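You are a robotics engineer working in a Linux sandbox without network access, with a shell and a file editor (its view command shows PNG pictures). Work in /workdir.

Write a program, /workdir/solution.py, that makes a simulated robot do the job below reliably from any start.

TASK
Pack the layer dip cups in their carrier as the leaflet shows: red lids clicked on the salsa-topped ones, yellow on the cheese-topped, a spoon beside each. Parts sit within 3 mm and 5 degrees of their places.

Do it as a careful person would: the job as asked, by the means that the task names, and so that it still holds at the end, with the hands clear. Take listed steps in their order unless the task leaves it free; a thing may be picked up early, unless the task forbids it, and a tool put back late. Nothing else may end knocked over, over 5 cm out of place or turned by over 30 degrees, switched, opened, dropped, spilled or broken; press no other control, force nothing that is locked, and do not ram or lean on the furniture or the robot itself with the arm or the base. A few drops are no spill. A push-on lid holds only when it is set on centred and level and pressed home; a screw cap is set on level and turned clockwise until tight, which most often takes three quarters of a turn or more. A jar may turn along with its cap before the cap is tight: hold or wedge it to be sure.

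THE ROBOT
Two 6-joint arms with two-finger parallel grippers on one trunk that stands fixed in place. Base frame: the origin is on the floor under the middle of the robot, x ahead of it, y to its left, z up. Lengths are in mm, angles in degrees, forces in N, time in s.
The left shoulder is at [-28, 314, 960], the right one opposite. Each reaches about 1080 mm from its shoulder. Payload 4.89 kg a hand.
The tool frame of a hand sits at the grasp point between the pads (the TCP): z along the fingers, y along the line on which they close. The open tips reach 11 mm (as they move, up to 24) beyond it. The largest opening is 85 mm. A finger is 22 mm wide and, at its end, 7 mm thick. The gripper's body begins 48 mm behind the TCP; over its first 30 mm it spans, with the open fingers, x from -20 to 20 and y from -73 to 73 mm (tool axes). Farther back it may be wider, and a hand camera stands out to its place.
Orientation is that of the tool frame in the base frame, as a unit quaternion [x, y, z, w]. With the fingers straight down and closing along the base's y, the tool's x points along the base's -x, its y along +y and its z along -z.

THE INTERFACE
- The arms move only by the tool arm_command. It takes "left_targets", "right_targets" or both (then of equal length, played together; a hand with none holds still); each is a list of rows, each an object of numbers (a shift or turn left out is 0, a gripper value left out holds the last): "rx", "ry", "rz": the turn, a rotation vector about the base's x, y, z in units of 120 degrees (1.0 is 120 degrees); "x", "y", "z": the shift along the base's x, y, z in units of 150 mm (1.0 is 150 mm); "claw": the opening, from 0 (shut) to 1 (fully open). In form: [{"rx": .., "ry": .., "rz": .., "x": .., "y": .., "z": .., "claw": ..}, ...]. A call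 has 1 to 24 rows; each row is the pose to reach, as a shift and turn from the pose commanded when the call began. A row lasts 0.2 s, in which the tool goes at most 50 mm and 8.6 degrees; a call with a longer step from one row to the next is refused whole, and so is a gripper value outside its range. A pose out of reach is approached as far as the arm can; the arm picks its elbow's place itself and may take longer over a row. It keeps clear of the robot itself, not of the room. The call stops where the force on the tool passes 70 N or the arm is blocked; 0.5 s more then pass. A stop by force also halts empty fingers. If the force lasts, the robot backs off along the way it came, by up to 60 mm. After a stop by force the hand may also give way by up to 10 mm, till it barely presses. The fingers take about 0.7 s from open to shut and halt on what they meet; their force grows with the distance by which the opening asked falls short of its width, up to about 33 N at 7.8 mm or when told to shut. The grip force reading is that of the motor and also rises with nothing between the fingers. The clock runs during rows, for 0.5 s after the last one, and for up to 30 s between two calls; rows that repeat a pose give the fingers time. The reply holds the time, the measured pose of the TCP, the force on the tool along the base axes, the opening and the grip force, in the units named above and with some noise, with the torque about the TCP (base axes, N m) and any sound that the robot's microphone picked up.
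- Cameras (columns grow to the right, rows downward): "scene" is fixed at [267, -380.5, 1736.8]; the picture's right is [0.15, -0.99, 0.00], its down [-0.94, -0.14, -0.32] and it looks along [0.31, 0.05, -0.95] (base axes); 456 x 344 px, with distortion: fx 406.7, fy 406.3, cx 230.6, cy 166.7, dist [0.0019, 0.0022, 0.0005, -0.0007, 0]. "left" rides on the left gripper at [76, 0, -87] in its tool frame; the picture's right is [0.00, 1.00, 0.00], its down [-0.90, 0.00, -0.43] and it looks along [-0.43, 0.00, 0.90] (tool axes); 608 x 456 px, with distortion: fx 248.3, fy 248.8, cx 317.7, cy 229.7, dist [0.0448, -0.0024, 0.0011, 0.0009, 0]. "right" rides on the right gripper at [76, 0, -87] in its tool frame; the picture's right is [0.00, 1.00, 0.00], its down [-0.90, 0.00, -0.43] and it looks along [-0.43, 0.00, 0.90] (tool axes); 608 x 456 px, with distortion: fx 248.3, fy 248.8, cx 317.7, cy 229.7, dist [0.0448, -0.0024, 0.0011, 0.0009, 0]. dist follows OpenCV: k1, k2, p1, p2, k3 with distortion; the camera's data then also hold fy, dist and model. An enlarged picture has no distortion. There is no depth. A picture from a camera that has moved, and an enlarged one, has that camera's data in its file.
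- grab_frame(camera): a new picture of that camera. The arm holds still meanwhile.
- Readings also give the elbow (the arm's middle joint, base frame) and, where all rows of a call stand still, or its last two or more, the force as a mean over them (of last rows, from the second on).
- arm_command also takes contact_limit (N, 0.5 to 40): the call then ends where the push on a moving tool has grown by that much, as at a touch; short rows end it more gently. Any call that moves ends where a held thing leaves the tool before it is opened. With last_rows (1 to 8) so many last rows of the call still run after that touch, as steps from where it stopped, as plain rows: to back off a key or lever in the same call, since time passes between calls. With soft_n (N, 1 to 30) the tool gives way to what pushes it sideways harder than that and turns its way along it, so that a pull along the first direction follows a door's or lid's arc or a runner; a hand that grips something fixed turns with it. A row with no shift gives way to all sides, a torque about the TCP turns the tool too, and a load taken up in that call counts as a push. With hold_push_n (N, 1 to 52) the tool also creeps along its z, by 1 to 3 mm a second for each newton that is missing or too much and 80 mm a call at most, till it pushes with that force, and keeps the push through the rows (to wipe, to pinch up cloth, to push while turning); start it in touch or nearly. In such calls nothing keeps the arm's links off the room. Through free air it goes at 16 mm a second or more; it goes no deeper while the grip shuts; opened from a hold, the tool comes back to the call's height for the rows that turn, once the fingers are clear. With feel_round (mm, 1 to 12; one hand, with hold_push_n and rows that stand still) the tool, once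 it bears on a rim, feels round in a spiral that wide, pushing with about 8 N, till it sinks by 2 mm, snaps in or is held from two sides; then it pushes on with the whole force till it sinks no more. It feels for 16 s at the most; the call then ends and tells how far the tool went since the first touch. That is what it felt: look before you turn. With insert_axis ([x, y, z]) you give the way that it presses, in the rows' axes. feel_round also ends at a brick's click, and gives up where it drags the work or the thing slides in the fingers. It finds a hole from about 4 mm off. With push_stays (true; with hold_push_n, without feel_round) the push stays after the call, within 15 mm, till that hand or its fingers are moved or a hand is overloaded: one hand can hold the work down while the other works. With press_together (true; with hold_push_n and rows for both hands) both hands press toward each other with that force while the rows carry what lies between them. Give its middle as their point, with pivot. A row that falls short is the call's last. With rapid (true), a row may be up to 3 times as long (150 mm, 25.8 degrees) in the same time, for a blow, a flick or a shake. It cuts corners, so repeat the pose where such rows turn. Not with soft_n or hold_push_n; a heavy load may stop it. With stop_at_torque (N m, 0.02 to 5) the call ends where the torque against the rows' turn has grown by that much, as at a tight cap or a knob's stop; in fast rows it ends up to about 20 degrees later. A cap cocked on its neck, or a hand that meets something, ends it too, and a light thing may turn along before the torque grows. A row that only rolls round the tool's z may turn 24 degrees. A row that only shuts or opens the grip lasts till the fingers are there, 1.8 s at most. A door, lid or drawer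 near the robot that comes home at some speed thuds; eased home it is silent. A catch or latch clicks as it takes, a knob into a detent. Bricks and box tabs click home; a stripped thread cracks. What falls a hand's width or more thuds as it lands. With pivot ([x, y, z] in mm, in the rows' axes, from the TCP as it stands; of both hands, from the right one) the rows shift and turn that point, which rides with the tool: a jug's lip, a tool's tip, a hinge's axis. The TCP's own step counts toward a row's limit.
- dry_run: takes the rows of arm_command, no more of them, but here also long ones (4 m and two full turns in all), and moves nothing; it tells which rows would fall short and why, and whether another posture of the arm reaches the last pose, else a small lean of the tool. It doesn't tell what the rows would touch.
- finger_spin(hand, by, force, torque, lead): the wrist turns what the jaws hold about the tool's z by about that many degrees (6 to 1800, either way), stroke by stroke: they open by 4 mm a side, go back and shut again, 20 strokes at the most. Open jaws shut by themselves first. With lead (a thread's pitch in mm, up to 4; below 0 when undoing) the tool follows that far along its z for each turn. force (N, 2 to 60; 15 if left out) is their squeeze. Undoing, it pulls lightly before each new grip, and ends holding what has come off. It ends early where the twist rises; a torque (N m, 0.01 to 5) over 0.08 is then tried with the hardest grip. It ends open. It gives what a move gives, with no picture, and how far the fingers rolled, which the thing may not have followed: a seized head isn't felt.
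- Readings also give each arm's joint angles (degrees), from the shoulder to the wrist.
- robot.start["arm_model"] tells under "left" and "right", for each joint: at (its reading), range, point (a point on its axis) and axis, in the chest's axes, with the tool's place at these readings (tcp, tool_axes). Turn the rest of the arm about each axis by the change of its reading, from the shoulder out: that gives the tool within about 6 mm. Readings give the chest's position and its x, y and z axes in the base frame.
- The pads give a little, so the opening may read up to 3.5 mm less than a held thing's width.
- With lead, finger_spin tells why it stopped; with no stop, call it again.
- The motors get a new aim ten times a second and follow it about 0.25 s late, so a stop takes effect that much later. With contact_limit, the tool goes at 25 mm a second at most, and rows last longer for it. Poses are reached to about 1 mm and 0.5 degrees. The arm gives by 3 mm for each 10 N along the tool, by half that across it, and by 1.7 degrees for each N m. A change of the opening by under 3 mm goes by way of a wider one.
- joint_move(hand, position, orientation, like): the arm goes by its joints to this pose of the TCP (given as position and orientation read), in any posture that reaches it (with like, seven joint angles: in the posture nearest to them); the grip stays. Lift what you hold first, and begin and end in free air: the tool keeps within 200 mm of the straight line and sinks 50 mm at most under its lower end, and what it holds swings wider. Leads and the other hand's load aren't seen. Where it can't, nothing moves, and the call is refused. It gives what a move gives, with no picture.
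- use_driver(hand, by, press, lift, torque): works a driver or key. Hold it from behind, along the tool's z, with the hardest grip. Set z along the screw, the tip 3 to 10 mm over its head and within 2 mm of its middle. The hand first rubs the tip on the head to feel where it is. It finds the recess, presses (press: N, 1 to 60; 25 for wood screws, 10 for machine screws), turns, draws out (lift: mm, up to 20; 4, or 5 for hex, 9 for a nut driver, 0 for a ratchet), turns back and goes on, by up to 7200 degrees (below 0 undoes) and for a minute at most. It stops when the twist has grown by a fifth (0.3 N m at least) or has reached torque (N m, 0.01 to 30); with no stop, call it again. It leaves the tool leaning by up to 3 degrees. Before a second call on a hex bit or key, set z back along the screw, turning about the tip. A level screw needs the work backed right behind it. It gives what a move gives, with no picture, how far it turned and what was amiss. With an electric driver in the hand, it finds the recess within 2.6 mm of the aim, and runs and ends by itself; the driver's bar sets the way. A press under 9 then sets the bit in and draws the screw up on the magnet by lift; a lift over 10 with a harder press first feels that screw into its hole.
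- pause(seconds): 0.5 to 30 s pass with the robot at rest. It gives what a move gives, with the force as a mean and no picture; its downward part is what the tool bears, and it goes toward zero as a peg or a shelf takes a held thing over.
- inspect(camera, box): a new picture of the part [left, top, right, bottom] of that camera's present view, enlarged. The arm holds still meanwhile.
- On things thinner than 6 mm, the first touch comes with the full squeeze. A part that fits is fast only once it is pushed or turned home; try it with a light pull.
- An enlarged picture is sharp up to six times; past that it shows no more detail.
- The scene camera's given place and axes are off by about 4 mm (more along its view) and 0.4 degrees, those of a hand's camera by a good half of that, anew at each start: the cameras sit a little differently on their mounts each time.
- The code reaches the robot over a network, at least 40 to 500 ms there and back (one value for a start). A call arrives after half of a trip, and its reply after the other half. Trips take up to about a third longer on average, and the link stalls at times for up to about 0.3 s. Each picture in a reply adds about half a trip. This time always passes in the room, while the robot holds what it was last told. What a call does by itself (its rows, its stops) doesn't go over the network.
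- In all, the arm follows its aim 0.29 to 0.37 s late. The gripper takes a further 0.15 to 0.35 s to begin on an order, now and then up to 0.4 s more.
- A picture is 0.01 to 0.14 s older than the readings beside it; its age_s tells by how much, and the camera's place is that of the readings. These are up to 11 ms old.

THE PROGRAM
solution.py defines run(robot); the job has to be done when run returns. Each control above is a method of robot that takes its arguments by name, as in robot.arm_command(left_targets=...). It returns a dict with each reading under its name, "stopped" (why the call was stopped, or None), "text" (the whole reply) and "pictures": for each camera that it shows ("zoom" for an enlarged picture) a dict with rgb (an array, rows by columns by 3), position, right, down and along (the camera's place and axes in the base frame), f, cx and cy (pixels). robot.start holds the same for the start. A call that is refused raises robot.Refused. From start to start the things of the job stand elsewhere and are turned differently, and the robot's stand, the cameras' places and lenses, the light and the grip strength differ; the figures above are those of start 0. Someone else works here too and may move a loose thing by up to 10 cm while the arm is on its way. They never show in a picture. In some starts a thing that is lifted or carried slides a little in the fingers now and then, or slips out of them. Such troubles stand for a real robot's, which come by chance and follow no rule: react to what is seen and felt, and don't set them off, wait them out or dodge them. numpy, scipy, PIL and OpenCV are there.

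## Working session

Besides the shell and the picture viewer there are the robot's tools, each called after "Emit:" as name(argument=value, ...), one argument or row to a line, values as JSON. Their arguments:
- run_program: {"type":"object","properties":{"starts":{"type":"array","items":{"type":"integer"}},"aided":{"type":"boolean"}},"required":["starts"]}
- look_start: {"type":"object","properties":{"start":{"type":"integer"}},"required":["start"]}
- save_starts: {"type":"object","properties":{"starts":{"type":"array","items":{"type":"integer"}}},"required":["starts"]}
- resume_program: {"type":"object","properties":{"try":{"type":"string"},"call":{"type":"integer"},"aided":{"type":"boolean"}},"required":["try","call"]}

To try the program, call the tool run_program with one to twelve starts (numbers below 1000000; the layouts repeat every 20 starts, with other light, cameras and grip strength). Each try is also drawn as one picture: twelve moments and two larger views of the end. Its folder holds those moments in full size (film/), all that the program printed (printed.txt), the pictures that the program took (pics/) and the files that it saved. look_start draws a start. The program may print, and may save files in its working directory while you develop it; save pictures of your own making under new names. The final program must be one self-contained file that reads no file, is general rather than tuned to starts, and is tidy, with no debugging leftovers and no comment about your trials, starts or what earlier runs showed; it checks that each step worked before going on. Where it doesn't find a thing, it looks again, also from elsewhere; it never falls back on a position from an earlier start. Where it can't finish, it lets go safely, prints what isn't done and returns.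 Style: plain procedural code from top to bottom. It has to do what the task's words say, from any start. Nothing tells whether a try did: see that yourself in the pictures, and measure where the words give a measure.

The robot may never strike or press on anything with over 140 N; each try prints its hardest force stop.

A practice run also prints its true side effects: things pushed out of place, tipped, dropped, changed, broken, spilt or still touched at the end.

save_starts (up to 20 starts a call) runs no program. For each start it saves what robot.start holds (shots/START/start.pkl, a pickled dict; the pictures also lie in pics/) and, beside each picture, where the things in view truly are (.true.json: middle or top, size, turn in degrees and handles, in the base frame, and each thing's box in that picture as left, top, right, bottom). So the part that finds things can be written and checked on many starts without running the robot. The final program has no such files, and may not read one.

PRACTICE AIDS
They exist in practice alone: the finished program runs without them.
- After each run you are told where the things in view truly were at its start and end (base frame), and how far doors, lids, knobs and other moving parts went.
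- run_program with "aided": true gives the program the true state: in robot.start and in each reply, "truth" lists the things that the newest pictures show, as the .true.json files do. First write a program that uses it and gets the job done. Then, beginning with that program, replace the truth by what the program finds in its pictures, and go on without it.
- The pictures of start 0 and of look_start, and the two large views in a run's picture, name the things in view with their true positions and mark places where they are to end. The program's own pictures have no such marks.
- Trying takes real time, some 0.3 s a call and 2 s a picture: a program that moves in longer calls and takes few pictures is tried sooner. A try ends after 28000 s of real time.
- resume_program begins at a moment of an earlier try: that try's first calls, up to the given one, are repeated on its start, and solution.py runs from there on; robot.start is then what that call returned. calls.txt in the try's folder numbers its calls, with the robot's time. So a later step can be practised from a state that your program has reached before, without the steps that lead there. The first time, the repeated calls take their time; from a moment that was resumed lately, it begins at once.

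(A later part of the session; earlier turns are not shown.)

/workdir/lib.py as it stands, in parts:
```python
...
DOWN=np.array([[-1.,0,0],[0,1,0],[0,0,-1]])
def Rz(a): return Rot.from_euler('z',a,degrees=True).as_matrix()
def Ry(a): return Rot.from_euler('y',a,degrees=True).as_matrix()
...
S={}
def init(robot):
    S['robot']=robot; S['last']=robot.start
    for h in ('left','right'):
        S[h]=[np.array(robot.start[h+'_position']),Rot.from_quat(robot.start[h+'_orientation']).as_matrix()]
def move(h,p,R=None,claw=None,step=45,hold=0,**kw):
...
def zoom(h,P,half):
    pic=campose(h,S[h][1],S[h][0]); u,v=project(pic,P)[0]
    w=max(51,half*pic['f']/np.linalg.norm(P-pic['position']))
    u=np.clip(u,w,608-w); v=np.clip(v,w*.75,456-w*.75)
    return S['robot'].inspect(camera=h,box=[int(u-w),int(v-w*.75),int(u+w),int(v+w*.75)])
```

View /workdir/m.png

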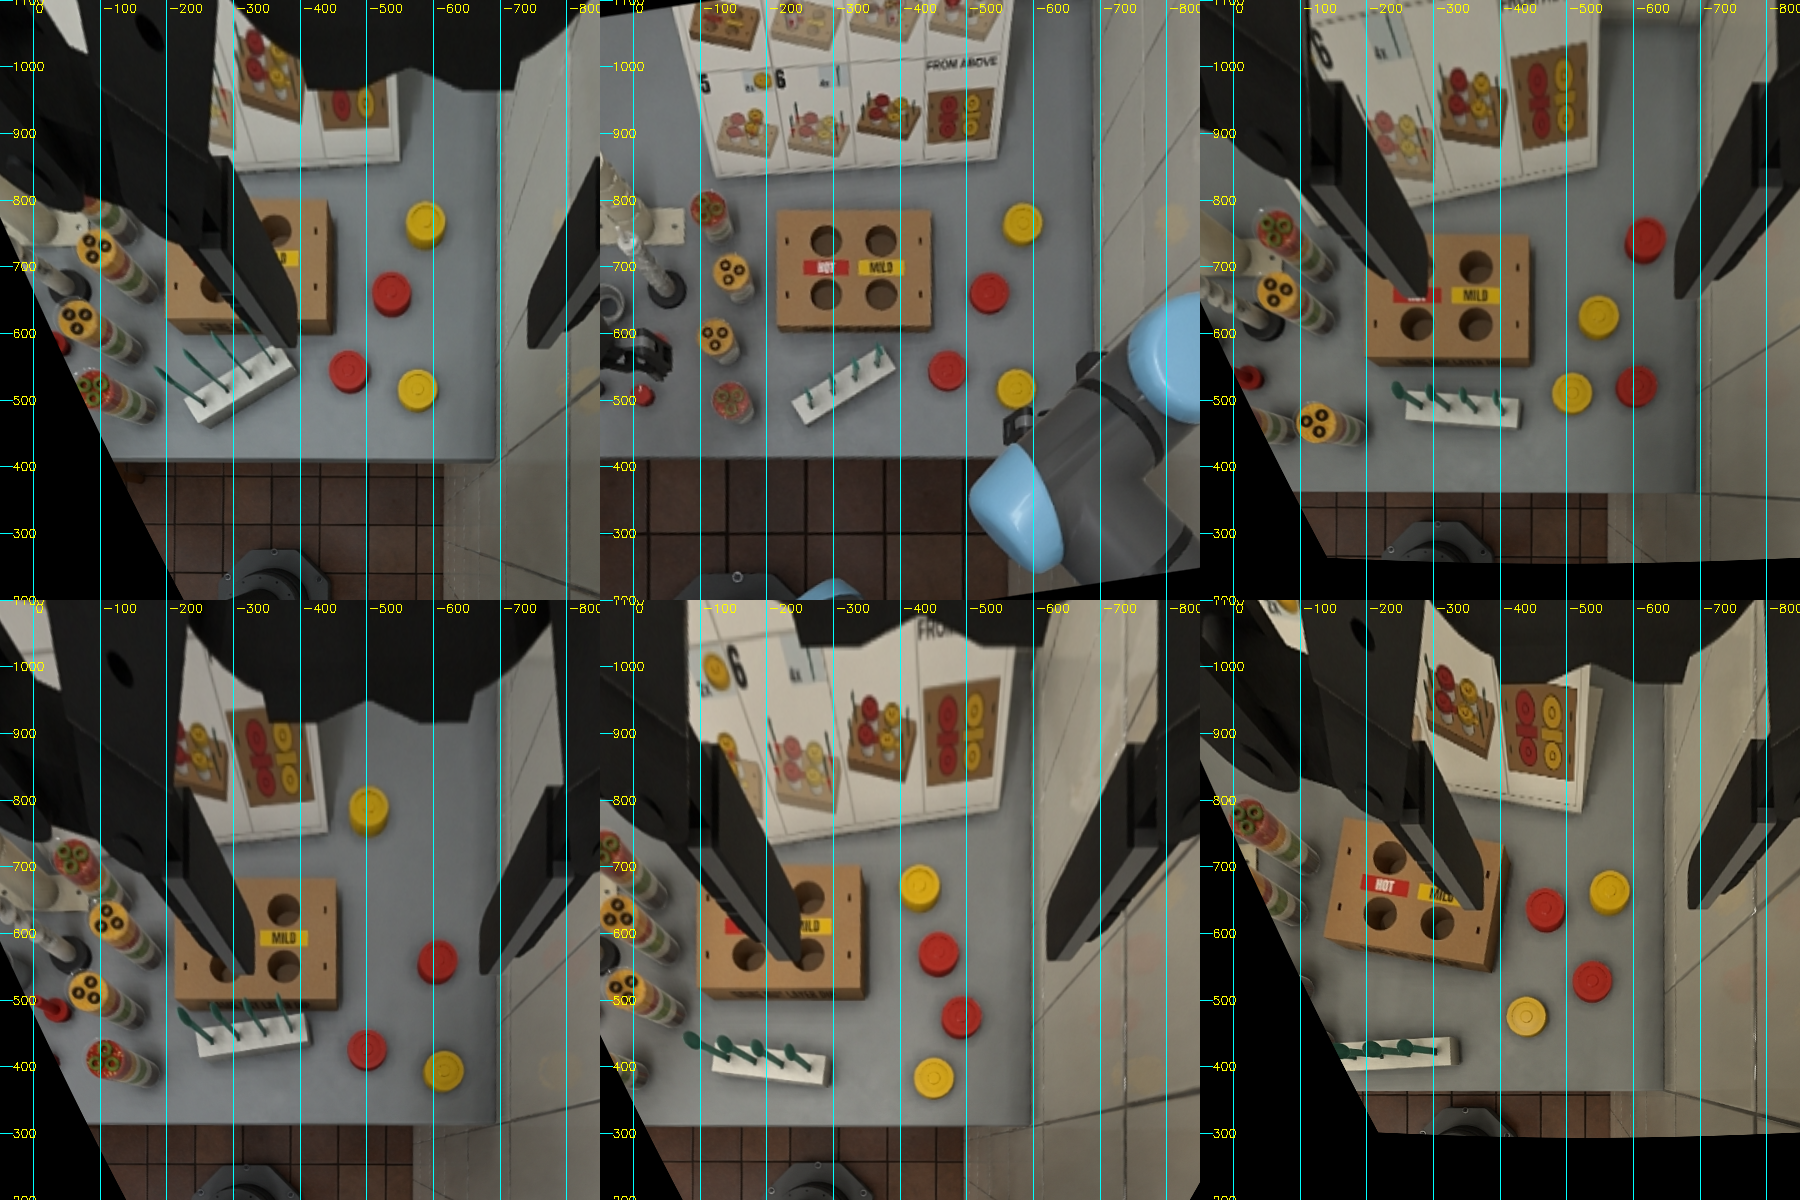

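```bash
cd /workdir; cat > body.py <<'E'
np.set_printoptions(precision=1,suppress=True,linewidth=200)
LOG=[]
def pose(r): return np.array(r['right_position']),Rot.from_quat(r['right_orientation']).as_matrix()
def go(p,R=None,claw=None,step=45,tag='',**kw):
    p=np.array(p,float); p0,R0=S['right']
    if R is None: R=R0
    rv=Rot.from_matrix(R@R0.T).as_rotvec(degrees=True)
    n=int(max(1,np.ceil(np.linalg.norm(p-p0)/step),np.ceil(np.linalg.norm(rv)/8)))
    done=0
    while done<n:
        k=min(24,n-done); rows=[]
        for i in range(1,k+1):
            d=(p-p0)*i/n/150; r=rv*i/n/120
            row=dict(x=d[0],y=d[1],z=d[2],rx=r[0],ry=r[1],rz=r[2])
            if claw is not None: row['claw']=claw/85
            rows.append({a:float(v) for a,v in row.items()})
        r=S['robot'].arm_command(right_targets=rows,**kw); S['last']=r; done+=k
        for l in r['text'].split('\n'):
            if not l.startswith(('left','right','chest','time','truth','stopped')): print('  NOTE',tag,r['time'],l)
        if r['stopped']:
            m=pose(r)[0]; u=p-p0; f=np.clip((m-p0)@u/max(u@u,1e-6),0,1)
            S['right']=[p0+f*u,Rot.from_rotvec(rv*f,degrees=True).as_matrix()@R0]
            if 'as much as was asked' not in r['stopped']: print('  STOP',tag,r['time'],m,r['stopped'])
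            return r
    S['right']=[p,R]
    if np.linalg.norm(pose(r)[0]-p)>4: print('  SHORT',tag,p,pose(r)[0])
    return r
def grip(mm):
    S['last']=S['robot'].arm_command(right_targets=[{'claw':mm/85}]); return S['last']['right_finger_gap']
def keep(r,tag):
    pic=list(r['pictures'].values())[0]
    LOG.append(dict(tag=tag,pic=pic,read={k:v for k,v in S['last'].items() if k.startswith('right')},truth=r['truth'],aim=list(S['right'])))
    S['T']=r['truth']; return r
def wide(tag): return keep(S['robot'].grab_frame(camera='right'),tag)
def zm(P,half,tag): return keep(zoom('right',np.array(P,float),half),tag)
def near(name,P):
    c=[t for t in S['T'] if t['name']==name]
    return min(c,key=lambda t:np.linalg.norm(np.array(t['centre'])-P)) if c else None
def cap_y(p,R):
    w=p-242*R[:,2]; d=w[:2]-[60,-420]; a=np.arctan2(d[1],d[0])-np.arcsin(min(1,134/np.linalg.norm(d)))
    n=np.array([-np.sin(a),np.cos(a),0]); e=np.cross(R[:,2],n); e/=np.linalg.norm(e)
    return (w-100*e-187*n)[1]-45*abs(np.sin(a))
def inhand(name,tag,off):
    p,R=pose(S['last']); t=near(name,p+off)
    if t: print('  ',tag,S['last']['time'],'gap',S['last']['right_finger_gap'],'rel',np.array(t['centre'])-p-off,'yaw',t['yaw'],'tilt',t['tilt'])
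    else: print('  ',tag,'not seen')
def view(c,yaw,pitch,dist,tag,half=150):
    R=Rz(yaw)@Ry(pitch)@DOWN
    d=R@(Ry(-33)@[0,0,1]); cam=c-dist*d
    p=cam-R@[76,0,-87]
    go(p,R,claw=85,tag=tag); wide(tag+'w'); zm(c,half,tag)
def run(robot):
    try: job(robot)
    finally: pickle.dump(LOG,open('log.pkl','wb'))
def job(robot):
    init(robot); S['last']=robot.start
    T=robot.start['truth']
    wall=[t for t in T if t['name']=='auger'][0]['centre'][1]-640
    move('left',S['left'][0]+[0,0,80]); move('left',[400,330,1120]); 
    go([560,-250,1200],Ry(15)@DOWN); wide('survey')
    T=T+[t for t in S['T'] if all(np.linalg.norm(np.array(t['centre'])-u['centre'])>10 for u in T)]
    g=lambda n:[np.array(t['centre']) for t in T if t['name']==n]
    car=[t for t in T if t['name']=='cup carrier'][0]
    c=np.array(car['centre'])+[0,0,16]
    for i,(yaw,pitch,dist) in enumerate([(0,15,330),(0,-10,260),(75,10,300),(-75,10,300),(-20,5,200)]):
        view(c,yaw,pitch,dist,'cal%d'%i)
    def carrier():
        t=near('cup carrier',c) or car
        return np.array(t['centre'])+[0,0,16],t['yaw']
    for name,sx in (('hot dip cup',-1),('mild dip cup',1)):
        for P,sy in zip(g(name),(1,-1)):
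            R=Rz(90)@DOWN
            go([*S['right'][0][:2],960]); go([*P[:2],960],R,claw=70); 
            for k in range(3):
                go([*P[:2],860]); wide('cupw'); t=near(name,P); Q=np.array(t['centre'])
                if np.linalg.norm(Q-P)<3: break
                print('  MOVED',name,P,Q); P=Q
            zm(P+[0,0,28],60,'cup')
            r=go([*P[:2],804],contact_limit=4,step=10)
            if r['stopped']: print('  touched cup',pose(r)[0])
            grip(0); zm(P+[0,0,28],50,'cup grip'); off=np.array([0,0,-30.]); inhand(name,'cup gripped',off)
            go([*P[:2],900],step=30); zm(P+[0,0,124],50,'cup lifted'); inhand(name,'lifted',off)
            c,cy=carrier(); w=c+Rz(cy)@[40*sx,39*sy,0]
            go([*w[:2],900],Rz(45)@DOWN,step=30); zm(w+[0,0,60],110,'cup over'); inhand(name,'over',off)
            c,cy=carrier(); w=c+Rz(cy)@[40*sx,39*sy,0]
            go([*w[:2],842],step=20); go([*w[:2],815],contact_limit=4,step=5)
            r=go([*w[:2],800],contact_limit=3,step=1); print('  cup down',pose(r)[0]-w)
            grip(64); go([*w[:2],870]); zm(w+[0,0,30],110,'cup placed'); inhand(name,'placed',np.array([0,0,-92]))
    for name,cupname,sx in (('red cup lid','hot dip cup',-1),('yellow cup lid','mild dip cup',1)):
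        for P,sy in zip(g(name),(1,-1)):
            go([*S['right'][0][:2],930])
            for k in range(3):
                for tilt in range(0,50,5):
                    G=Ry(tilt)@DOWN; R=Rz(90)@G
                    p=np.array([*P[:2],742+11*np.sin(np.radians(tilt))])+Rz(90)@[-0.15*tilt,0,0]-20*R[:,2]
                    if cap_y(p,R)>wall+25 and (tilt>=15 or P[1]-wall>130): break
                print('  lid',P,'wall',P[1]-wall,'tilt',tilt)
                go([*p[:2],930],R,claw=72); go([*p[:2],p[2]+60]); wide('lidw'); t=near(name,P); Q=np.array(t['centre'])
                if np.linalg.norm(Q-P)<3: break
                print('  MOVED',name,P,Q); P=Q; go([*p[:2],930])
            zm(P,60,'lid')
            r=go(p,contact_limit=4,step=10)
            if r['stopped']: print('  touched lid',pose(r)[0]-p)
            grip(0); zm(P,45,'lid grip'); off=P-p; inhand(name,'lid gripped',off)
            go([*p[:2],900],step=30); zm(S['right'][0]+off,45,'lid lifted'); inhand(name,'lifted',off)
            c,cy=carrier(); w=c+Rz(cy)@[40*sx,39*sy,0]
            R2=Rz(45)@G; off=Rz(-45)@off
            go([*(w-off)[:2],900],R2,step=30); zm(w+[0,0,40],90,'lid over'); inhand(name,'over',off)
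            t=near(cupname,w); w=np.array([*t['centre'][:2],811.])
            go(w-off+[0,0,25],step=20); zm(w+[0,0,15],60,'lid hover'); inhand(name,'hover',off)
            go(w-off+[0,0,12],step=5)
            r=go(w-off-[0,0,8],contact_limit=15,step=1,tag='press'); print('  lid down',pose(r)[0]+off-w,r['right_force'])
            grip(68); go([*S['right'][0][:2],880]); zm(w,110,'lid placed'); t=near(name,w); print('  placed',np.array(t['centre'])-w,t['tilt'])
    sps=g('tasting spoon')
    for P,(sx,sy) in zip(sps,((1,1),(1,-1),(-1,1),(-1,-1))):
        go([*S['right'][0][:2],940]); name='tasting spoon'
        t=[t for t in T if list(t['centre'])==list(P)][0]
        for k in range(3):
            R=Rz(t['yaw']+90)@DOWN
            go([*P[:2],940],R,claw=20); go([*P[:2],885]); wide('spoonw'); t=near(name,P); Q=np.array(t['centre'])
            if np.linalg.norm(Q-P)<3: break
            print('  MOVED',name,P,Q); P=Q
        zm(P+[0,0,20],60,'spoon')
        P=Q
        go([*P[:2],836],contact_limit=4,step=10); zm(P+[0,0,20],50,'spoon between')
        grip(0); zm(P+[0,0,20],50,'spoon grip'); off=np.array([0,0,-43.]); inhand(name,'spoon gripped',off)
        go([*P[:2],940],step=30); zm(S['right'][0]+[0,0,-25],50,'spoon lifted'); inhand(name,'lifted',off)
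        c,cy=carrier(); s=c+Rz(cy)@[97*sx,39*sy,0]
        go([*s[:2],940],Rz(cy+90)@DOWN,step=30); zm(s,110,'spoon over'); inhand(name,'over',off)
        c,cy=carrier(); s=c+Rz(cy)@[97*sx,39*sy,0]
        go([*s[:2],870],step=20); zm(s+[0,0,20],30,'spoon hover'); inhand(name,'hover',off)
        r=go([*s[:2],866],step=2)
        r=robot.arm_command(right_targets=[{'z':0.0}]*2,hold_push_n=5,feel_round=4); S['last']=r; S['right'][0]=pose(r)[0]
        print('  feel',pose(r)[0]-s,[l for l in r['text'].split('\n') if not l.startswith(('left','right','chest','truth'))])
        zm(s+[0,0,20],30,'spoon felt'); inhand(name,'felt',off)
        grip(16); go([*S['right'][0][:2],900]); zm(s+[0,0,30],60,'spoon placed'); t=near(name,s); print('  placed',np.array(t['centre'])-s,t['yaw']-cy,t['tilt'])
    go([*S['right'][0][:2],1000]); view(c,0,15,330,'end')
E
cat lib.py body.py > solution.py
```

```text
(no output)
```

Emit:
run_program(
  starts=[0,9,15],
  aided=true,
)

```text
start 0: the program ran to its end; ended at 376 s after 255 calls; force stops 0; side effects: none; picture: runs/007_start0/film.png
truly, at the start (base frame, mm): cup carrier middle [685.0, -335.0, 756.0], turned -90.0 degrees; hot dip cup middle [754.0, -132.0, 774.0], turned -108.0 degrees; tasting spoon middle [487.0, -273.0, 793.0], turned -58.0 degrees; hot dip cup middle [485.0, -163.0, 774.0], turned -76.0 degrees; tasting spoon middle [507.0, -305.0, 793.0], turned -58.0 degrees; mild dip cup middle [665.0, -164.0, 774.0], turned 21.0 degrees; tasting spoon middle [527.0, -338.0, 793.0], turned -58.0 degrees; mild dip cup middle [574.0, -142.0, 774.0], turned 40.0 degrees; tasting spoon middle [547.0, -370.0, 793.0], turned -58.0 degrees; red cup lid middle [657.0, -536.0, 747.0], turned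 -175.0 degrees; red cup lid middle [541.0, -474.0, 747.0], turned -57.0 degrees; yellow cup lid middle [514.0, -575.0, 747.0], turned 103.0 degrees; yellow cup lid middle [760.0, -586.0, 747.0], turned -114.0 degrees; auger middle [665.0, -55.0, 839.0], turned -90.0 degrees; heat knob middle [505.0, -20.0, 749.0], turned -90.0 degrees; auger bearing middle [580.0, -40.0, 757.0], turned -90.0 degrees
truly, at the end (base frame, mm): cup carrier middle [687.0, -335.0, 756.0], turned -90.0 degrees; hot dip cup middle [727.0, -295.0, 778.0], turned -153.0 degrees; tasting spoon middle [726.0, -434.0, 793.0], turned -90.0 degrees; hot dip cup middle [647.0, -296.0, 778.0], turned -121.0 degrees; tasting spoon middle [647.0, -433.0, 793.0], turned -91.0 degrees; mild dip cup middle [726.0, -376.0, 778.0], turned -22.0 degrees; tasting spoon middle [725.0, -240.0, 793.0], turned -90.0 degrees; mild dip cup middle [648.0, -375.0, 778.0], turned -5.0 degrees; tasting spoon middle [648.0, -239.0, 793.0], turned -90.0 degrees; red cup lid middle [727.0, -295.0, 811.0], turned 141.0 degrees; red cup lid middle [647.0, -296.0, 811.0], turned -102.0 degrees; yellow cup lid middle [726.0, -376.0, 811.0], turned 59.0 degrees; yellow cup lid middle [648.0, -375.0, 811.0], turned -159.0 degrees; spoon rest middle [518.0, -323.0, 752.0], turned -58.0 degrees; auger middle [665.0, -55.0, 839.0], turned -90.0 degrees; dip pack leaflet middle [941.0, -332.0, 873.0], turned -86.0 degrees
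 0
   lifted 220.3 gap 57.8 rel [-0.1  0.2  0.3] yaw -114.0 tilt 0
   over 223.1 gap 57.8 rel [-0.5  0.4  0.2] yaw -158.0 tilt 0
   hover 224.8 gap 57.8 rel [-0.1 -0.1  0.1] yaw -158.0 tilt 0
  NOTE press 231.3 heard: snap
  lid down [-0.2  0.2 -0.5] [0.5, -1.2, -0.2]
  placed [0. 0. 0.] 0
   spoon gripped 243.8 gap 3.5 rel [0.4 0.3 0.9] yaw -58.0 tilt 0
   lifted 245.7 gap 3.5 rel [0.3 0.7 0.9] yaw -58.0 tilt 1
   over 249.1 gap 3.5 rel [0.6 0.9 1.9] yaw -90.0 tilt 1
   hover 251.1 gap 3.5 rel [0.2 0.7 0.4] yaw -90.0 tilt 1
  feel [-0.5 -0.2 62.7] ['time: 273.5', 'the right tool went since the first touch: [-0.5, -0.2, -0.1]']
   felt 273.5 gap 3.5 rel [0.5 0.2 1.3] yaw -91.0 tilt 0
  placed [ 0.  0. 21.] 0.0 0
  SHORT  [ 723.5 -432.2  940. ] [ 721.5 -430.9  935.1]
  SHORT  [ 507. -305.  940.] [ 502.7 -304.5  934.8]
  SHORT  [ 507. -305.  885.] [ 503.9 -305.5  881.4]
   spoon gripped 287.0 gap 3.2 rel [1.5 1.  2.3] yaw -58.0 tilt 0
   lifted 289.1 gap 3.2 rel [2.1 1.2 2.4] yaw -58.0 tilt 0
  SHORT  [ 647. -432.  940.] [ 644.7 -431.8  936.3]
   over 291.6 gap 3.2 rel [2.3 0.8 1.7] yaw -90.0 tilt 1
   hover 293.6 gap 3.2 rel [2.2 0.2 1.4] yaw -90.0 tilt 1
  feel [-2.5 -0.9 61.4] ['time: 315.5', 'the right tool went since the first touch: [-0.5, -0.4, -0.1]']
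   felt 315.5 gap 3.2 rel [ 2.5 -0.1  2.6] yaw -91.0 tilt 1
  placed [ 0. -1. 21.] -1.0 1
   spoon gripped 328.8 gap 3.5 rel [1.2 1.6 1.9] yaw -58.0 tilt 1
   lifted 330.7 gap 3.5 rel [0.9 1.2 1.9] yaw -58.0 tilt 1
   over 333.5 gap 3.5 rel [1.8 0.4 1.6] yaw -90.0 tilt 1
   hover 335.4 gap 3.5 rel [1.7 0.1 1.4] yaw -90.0 tilt 1
  feel [-1.  -0.2 62.1] ['time: 342.6', 'the right tool went since the first touch: [0.1, -0.1, -26.9]', 'stopped in row 2 (right hand): it sank and bears again, or is held from two sides; the commanded pose is now the measured one']
   felt 342.6 gap 3.5 rel [1.  0.2 1.9] yaw -90.0 tilt 1
  placed [-1. -2. 21.] 0.0 2
   spoon gripped 355.4 gap 3.5 rel [-0.1 -0.1 -0.2] yaw -58.0 tilt 0
   lifted 357.4 gap 3.5 rel [ 0.6  0.8 -0.9] yaw -58.0 tilt 1
   over 359.8 gap 3.5 rel [0.3 0.  0.4] yaw -90.0 tilt 0
   hover 361.7 gap 3.5 rel [ 0.3  0.  -0.2] yaw -90.0 tilt 0
  feel [ 0.3  0.3 64.2] ['time: 368.9', 'the right tool went since the first touch: [0.4, -0.3, -27.1]', 'stopped in row 2 (right hand): it sank and bears again, or is held from two sides; the commanded pose is now the measured one']
   felt 368.9 gap 3.5 rel [ 0.7 -0.3 -0.2] yaw -90.0 tilt 0
  placed [ 0. -1. 21.] 0.0 2

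start 9: the program ran to its end; ended at 463 s after 255 calls; force stops 0; side effects: none; picture: runs/007_start9/film.png
truly, at the start (base frame, mm): cup carrier middle [635.0, -335.0, 756.0], turned -90.0 degrees; hot dip cup middle [694.0, -135.0, 774.0], turned -88.0 degrees; tasting spoon middle [486.0, -299.0, 793.0], turned -94.0 degrees; hot dip cup middle [455.0, -83.0, 774.0], turned -176.0 degrees; tasting spoon middle [483.0, -337.0, 793.0], turned -94.0 degrees; mild dip cup middle [617.0, -137.0, 774.0], turned 22.0 degrees; tasting spoon middle [481.0, -375.0, 793.0], turned -94.0 degrees; mild dip cup middle [453.0, -186.0, 774.0], turned 62.0 degrees; tasting spoon middle [478.0, -413.0, 793.0], turned -94.0 degrees; red cup lid middle [734.0, -614.0, 747.0], turned 47.0 degrees; red cup lid middle [520.0, -602.0, 747.0], turned -89.0 degrees; yellow cup lid middle [509.0, -508.0, 747.0], turned -150.0 degrees; yellow cup lid middle [620.0, -546.0, 747.0], turned 38.0 degrees; auger middle [615.0, -55.0, 839.0], turned -90.0 degrees; auger bearing middle [530.0, -40.0, 757.0], turned -90.0 degrees; fountain tower middle [710.0, -10.0, 824.0], turned -90.0 degrees
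truly, at the end (base frame, mm): cup carrier middle [637.0, -334.0, 756.0], turned -91.0 degrees; hot dip cup middle [677.0, -295.0, 778.0], turned -134.0 degrees; tasting spoon middle [673.0, -433.0, 793.0], turned -91.0 degrees; hot dip cup middle [598.0, -293.0, 778.0], turned 138.0 degrees; tasting spoon middle [596.0, -432.0, 793.0], turned -91.0 degrees; mild dip cup middle [675.0, -374.0, 778.0], turned -25.0 degrees; tasting spoon middle [677.0, -239.0, 793.0], turned -91.0 degrees; mild dip cup middle [597.0, -373.0, 778.0], turned 15.0 degrees; tasting spoon middle [599.0, -238.0, 793.0], turned -92.0 degrees; red cup lid middle [677.0, -295.0, 811.0], turned 2.0 degrees; red cup lid middle [598.0, -293.0, 811.0], turned -135.0 degrees; yellow cup lid middle [675.0, -374.0, 811.0], turned 164.0 degrees; yellow cup lid middle [597.0, -373.0, 811.0], turned -8.0 degrees; spoon rest middle [483.0, -358.0, 752.0], turned -94.0 degrees; auger middle [615.0, -55.0, 839.0], turned -90.0 degrees; dip pack leaflet middle [892.0, -317.0, 873.0], turned -78.0 degrees
50.0 tilt 0
   over 235.4 gap 57.5 rel [-0.6 -0.8 -0.3] yaw 165.0 tilt 0
   hover 237.7 gap 57.5 rel [-0.4 -0.7  0.3] yaw 165.0 tilt 0
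  NOTE press 245.1 heard: snap
  lid down [ 0.7  0.  -0.1] [0.2, 0.9, 2.4]
  placed [0. 0. 0.] 0
  lid [ 620. -546.  747.] wall 149.0 tilt 10
   lid gripped 261.6 gap 57.4 rel [0.3 0.3 0.5] yaw 38.0 tilt 0
   lifted 264.3 gap 57.4 rel [-0.5 -0.3  0.4] yaw 38.0 tilt 0
   over 267.2 gap 57.4 rel [-0.6 -0.1  0.2] yaw -7.0 tilt 0
   hover 269.7 gap 57.4 rel [-0.1 -0.   0.7] yaw -7.0 tilt 0
  NOTE press 276.9 heard: snap
  lid down [ 0.8  0.2 -0.4] [-0.6, 0.5, 1.3]
  placed [1. 0. 0.] 0
   spoon gripped 293.0 gap 3.6 rel [-0.1  0.8  0.6] yaw -94.0 tilt 1
   lifted 295.5 gap 3.6 rel [-0.3  0.7  0.7] yaw -94.0 tilt 1
   over 298.7 gap 3.6 rel [-0.4  0.7 -0.2] yaw -90.0 tilt 1
   hover 301.3 gap 3.6 rel [-0.2  0.   0.5] yaw -90.0 tilt 1
  feel [-0.4 -0.6 63.2] ['time: 325.0', 'the right tool went since the first touch: [-0.4, -0.3, -0.1]']
   felt 325.0 gap 3.6 rel [0.4 0.6 0.8] yaw -90.0 tilt 1
  placed [ 0. -1. 21.] 0.0 2
   spoon gripped 341.4 gap 3.3 rel [1.3 0.4 2.5] yaw -94.0 tilt 1
   lifted 343.9 gap 3.7 rel [1.2 0.6 2.6] yaw -94.0 tilt 1
   over 346.5 gap 3.7 rel [2.  0.1 2.7] yaw -90.0 tilt 1
   hover 349.0 gap 3.4 rel [1.5 0.7 2.2] yaw -90.0 tilt 1
  feel [-1.4  0.5 61.6] ['time: 357.6', 'the right tool went since the first touch: [-0.1, 0.1, -27.2]', 'stopped in row 2 (right hand): it sank and bears again, or is held from two sides; the commanded pose is now the measured one']
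   felt 357.6 gap 3.7 rel [1.4 0.5 2.4] yaw -90.0 tilt 1
  placed [ 0. -1. 21.] 0.0 2
   spoon gripped 373.0 gap 3.6 rel [0.1 0.3 0.4] yaw -94.0 tilt 1
   lifted 375.5 gap 3.6 rel [-0.2  1.1  0. ] yaw -94.0 tilt 1
   over 378.8 gap 3.6 rel [-0.4  0.9 -0.4] yaw -90.0 tilt 1
   hover 381.4 gap 3.6 rel [-0.7  0.8  0.3] yaw -90.0 tilt 1
  feel [ 0.4 -0.1 63.5] ['time: 404.5', 'the right tool went since the first touch: [-0.1, 0.0, -0.1]']
   felt 404.5 gap 3.6 rel [0.6 0.1 0.5] yaw -91.0 tilt 1
  placed [ 1. -1. 21.] -1.0 2
   spoon gripped 421.1 gap 3.5 rel [1.9 0.3 2. ] yaw -94.0 tilt 1
   lifted 423.6 gap 3.7 rel [2.4 0.1 2.4] yaw -94.0 tilt 1
   over 426.9 gap 3.7 rel [1.8 0.3 1.4] yaw -91.0 tilt 1
   hover 429.6 gap 3.7 rel [2.4 0.2 1.6] yaw -91.0 tilt 1
  feel [-2.3 -0.1 61.8] ['time: 452.7', 'the right tool went since the first touch: [-0.2, -0.3, -0.1]']
   felt 452.7 gap 3.7 rel [2.6 0.4 2.2] yaw -92.0 tilt 1
  placed [ 0.3 -1.7 21. ] -1.0 2

start 15: the program ran to its end; ended at 353 s after 261 calls; force stops 0; side effects: none; picture: runs/007_start15/film.png
truly, at the start (base frame, mm): cup carrier middle [736.0, -254.0, 756.0], turned -89.0 degrees; hot dip cup middle [807.0, -71.0, 774.0], turned -121.0 degrees; tasting spoon middle [551.0, -189.0, 793.0], turned -79.0 degrees; hot dip cup middle [544.0, -70.0, 774.0], turned 151.0 degrees; tasting spoon middle [559.0, -227.0, 793.0], turned -79.0 degrees; mild dip cup middle [707.0, -53.0, 774.0], turned 9.0 degrees; tasting spoon middle [566.0, -264.0, 793.0], turned -79.0 degrees; mild dip cup middle [627.0, -50.0, 774.0], turned 10.0 degrees; tasting spoon middle [573.0, -301.0, 793.0], turned -79.0 degrees; red cup lid middle [687.0, -422.0, 747.0], turned -99.0 degrees; red cup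 lid middle [680.0, -523.0, 747.0], turned 113.0 degrees; yellow cup lid middle [561.0, -413.0, 747.0], turned -26.0 degrees; yellow cup lid middle [791.0, -427.0, 747.0], turned -97.0 degrees; auger middle [715.0, 45.0, 839.0], turned -90.0 degrees; heat knob middle [555.0, 80.0, 749.0], turned -90.0 degrees; auger bearing middle [630.0, 60.0, 757.0], turned -90.0 degrees
truly, at the end (base frame, mm): cup carrier middle [736.0, -251.0, 756.0], turned -89.0 degrees; hot dip cup middle [775.0, -210.0, 778.0], turned -162.0 degrees; tasting spoon middle [777.0, -349.0, 793.0], turned -89.0 degrees; hot dip cup middle [696.0, -211.0, 778.0], turned 105.0 degrees; tasting spoon middle [698.0, -350.0, 793.0], turned -89.0 degrees; mild dip cup middle [776.0, -291.0, 778.0], turned -36.0 degrees; tasting spoon middle [774.0, -155.0, 793.0], turned -90.0 degrees; mild dip cup middle [698.0, -292.0, 778.0], turned -35.0 degrees; tasting spoon middle [696.0, -155.0, 793.0], turned -89.0 degrees; red cup lid middle [775.0, -210.0, 811.0], turned -144.0 degrees; red cup lid middle [696.0, -211.0, 811.0], turned 68.0 degrees; yellow cup lid middle [776.0, -291.0, 811.0], turned -71.0 degrees; yellow cup lid middle [698.0, -292.0, 811.0], turned -142.0 degrees; spoon rest middle [564.0, -256.0, 752.0], turned -79.0 degrees; auger middle [715.0, 45.0, 839.0], turned -90.0 degrees; dip pack leaflet middle [987.0, -316.0, 873.0], turned -99.0 degrees
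ifted 194.6 gap 57.5 rel [0.4 0.9 1. ] yaw -97.0 tilt 0
   over 196.6 gap 57.5 rel [0.8 0.6 1.5] yaw -142.0 tilt 0
   hover 198.0 gap 57.5 rel [1.2 0.7 1.8] yaw -142.0 tilt 0
  NOTE press 204.2 heard: snap
  lid down [ 0.5 -0.6 -1.5] [0.0, -0.6, 1.6]
  placed [1. 0. 0.] 0
   spoon gripped 215.1 gap 3.7 rel [-0.3  0.3  1. ] yaw -79.0 tilt 1
   lifted 216.7 gap 3.7 rel [-0.7  0.   0.9] yaw -79.0 tilt 1
   over 219.5 gap 3.7 rel [0.2 0.1 0.4] yaw -89.0 tilt 1
   hover 221.1 gap 3.7 rel [ 0.  -0.1  0.7] yaw -89.0 tilt 1
  feel [-0.3 -1.  62.8] ['time: 242.8', 'the right tool went since the first touch: [-0.3, -0.7, -0.1]']
   felt 242.8 gap 3.7 rel [-0.4  1.3  1.2] yaw -89.0 tilt 1
  placed [-0.7  0.3 21. ] 0.0 1
   spoon gripped 254.2 gap 3.9 rel [-0.2  0.3  1.8] yaw -79.0 tilt 0
   lifted 255.8 gap 3.9 rel [0.3 0.1 1.7] yaw -79.0 tilt 0
   over 258.0 gap 3.9 rel [0.4 0.2 1.8] yaw -89.0 tilt 1
   hover 259.6 gap 3.9 rel [0.4 0.  1.5] yaw -89.0 tilt 1
  feel [-0.2 -1.2 62.1] ['time: 281.3', 'the right tool went since the first touch: [0.1, -0.5, -0.1]']
   felt 281.3 gap 3.9 rel [0.5 0.9 1.9] yaw -90.0 tilt 1
  placed [ 0.3 -0.3 21. ] -1.0 1
  SHORT  [ 566. -264.  940.] [ 562.7 -266.4  936.2]
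  SHORT  [ 566. -264.  885.] [ 564.4 -266.6  881.6]
  MOVED tasting spoon [ 566. -264.  793.] [ 567. -270.  793.]
   spoon gripped 294.7 gap 3.5 rel [0.4 0.8 2.1] yaw -79.0 tilt 1
   lifted 296.3 gap 3.5 rel [0.2 0.4 2.5] yaw -79.0 tilt 1
   over 298.7 gap 3.2 rel [0.9 0.4 2.1] yaw -89.0 tilt 0
   hover 300.3 gap 3.3 rel [ 0.3 -0.2  1.5] yaw -89.0 tilt 0
  feel [-0.3 -1.1 61.6] ['time: 321.6', 'the right tool went since the first touch: [0.5, -0.4, -0.1]']
   felt 321.6 gap 3.3 rel [1.  0.4 2.4] yaw -90.0 tilt 1
  SHORT  [ 774.  -155.4  900. ] [ 774.3 -157.4  895.8]
  placed [ 0.7 -0.7 21. ] -1.0 1
  SHORT  [ 774.  -155.4  940. ] [ 774.3 -157.8  936.2]
  MOVED tasting spoon [ 573. -301.  793.] [ 575. -310.  793.]
   spoon gripped 335.5 gap 3.3 rel [0.  0.3 1.8] yaw -79.0 tilt 0
   lifted 337.1 gap 3.3 rel [-0.4  0.1  2. ] yaw -79.0 tilt 0
   over 339.3 gap 3.3 rel [0.2 0.  1.5] yaw -89.0 tilt 0
   hover 340.9 gap 3.3 rel [-0.1  0.2  1.3] yaw -89.0 tilt 0
  feel [-0.3 -0.8 62.3] ['time: 347.2', 'the right tool went since the first touch: [-0.2, 0.4, -27.1]', 'stopped in row 2 (right hand): it sank and bears again, or is held from two sides; the commanded pose is now the measured one']
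   felt 347.2 gap 3.3 rel [0.  0.5 1.7] yaw -89.0 tilt 1
  placed [ 0.7 -0.3 21. ] 0.0 1
```

```bash
cd /workdir; grep -hE "MOVED|STOP|touched|lid \[|lid down|cup down" runs/007_start15/printed.txt | cut -c1-200; python3 - <<'E'
s=open('body.py').read()
s=s.replace("LOG=[]\n","LOG=[]\nOUT=open('out.txt','w')\ndef print(*a): OUT.write(' '.join(str(x) for x in a)+'\\n'); OUT.flush()\n")
s=s.replace("""            r=go([*s[:2],866],step=2)
""","")
s=s.replace("""        r=go([*s[:2],866],step=2)
        r=robot.arm_command(right_targets=[{'z':0.0}]*2,hold_push_n=5,feel_round=4); S['last']=r; S['right'][0]=pose(r)[0]
""","""        r=go([*s[:2],859],step=1,contact_limit=3)
        if r['stopped']:
            zm(s+[0,0,20],30,'spoon touch')
            r=robot.arm_command(right_targets=[{'z':0.0}]*2,hold_push_n=5,feel_round=4); S['last']=r; S['right'][0]=pose(r)[0]
        else: r=go([*s[:2],834],step=3,contact_limit=3)
""")
open('body.py','w').write(s)
E
cat lib.py body.py > solution.py
```

```text
  cup down [-0.1 -0.5 34.6]
  cup down [-0.5 -0.5 35.7]
  cup down [ 0.3 -0.8 36. ]
  cup down [-0.2 -0.1 35.9]
  lid [ 687. -422.  747.] wall 173.0 tilt 10
  lid down [ 0.  -1.   0.5] [-0.9, -0.7, 0.5]
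  lid [ 680. -523.  747.] wall 72.0 tilt 35
  lid down [-0.5 -0.3  0. ] [-1.0, -1.5, 1.0]
  lid [ 561. -413.  747.] wall 182.0 tilt 5
  lid down [-0.1 -0.2 -0.4] [-0.5, -0.3, 0.9]
  lid [ 791. -427.  747.] wall 168.0 tilt 10
  lid down [ 0.5 -0.6 -1.5] [0.0, -0.6, 1.6]
  MOVED tasting spoon [ 566. -264.  793.] [ 567. -270.  793.]
  MOVED tasting spoon [ 573. -301.  793.] [ 575. -310.  793.]
```

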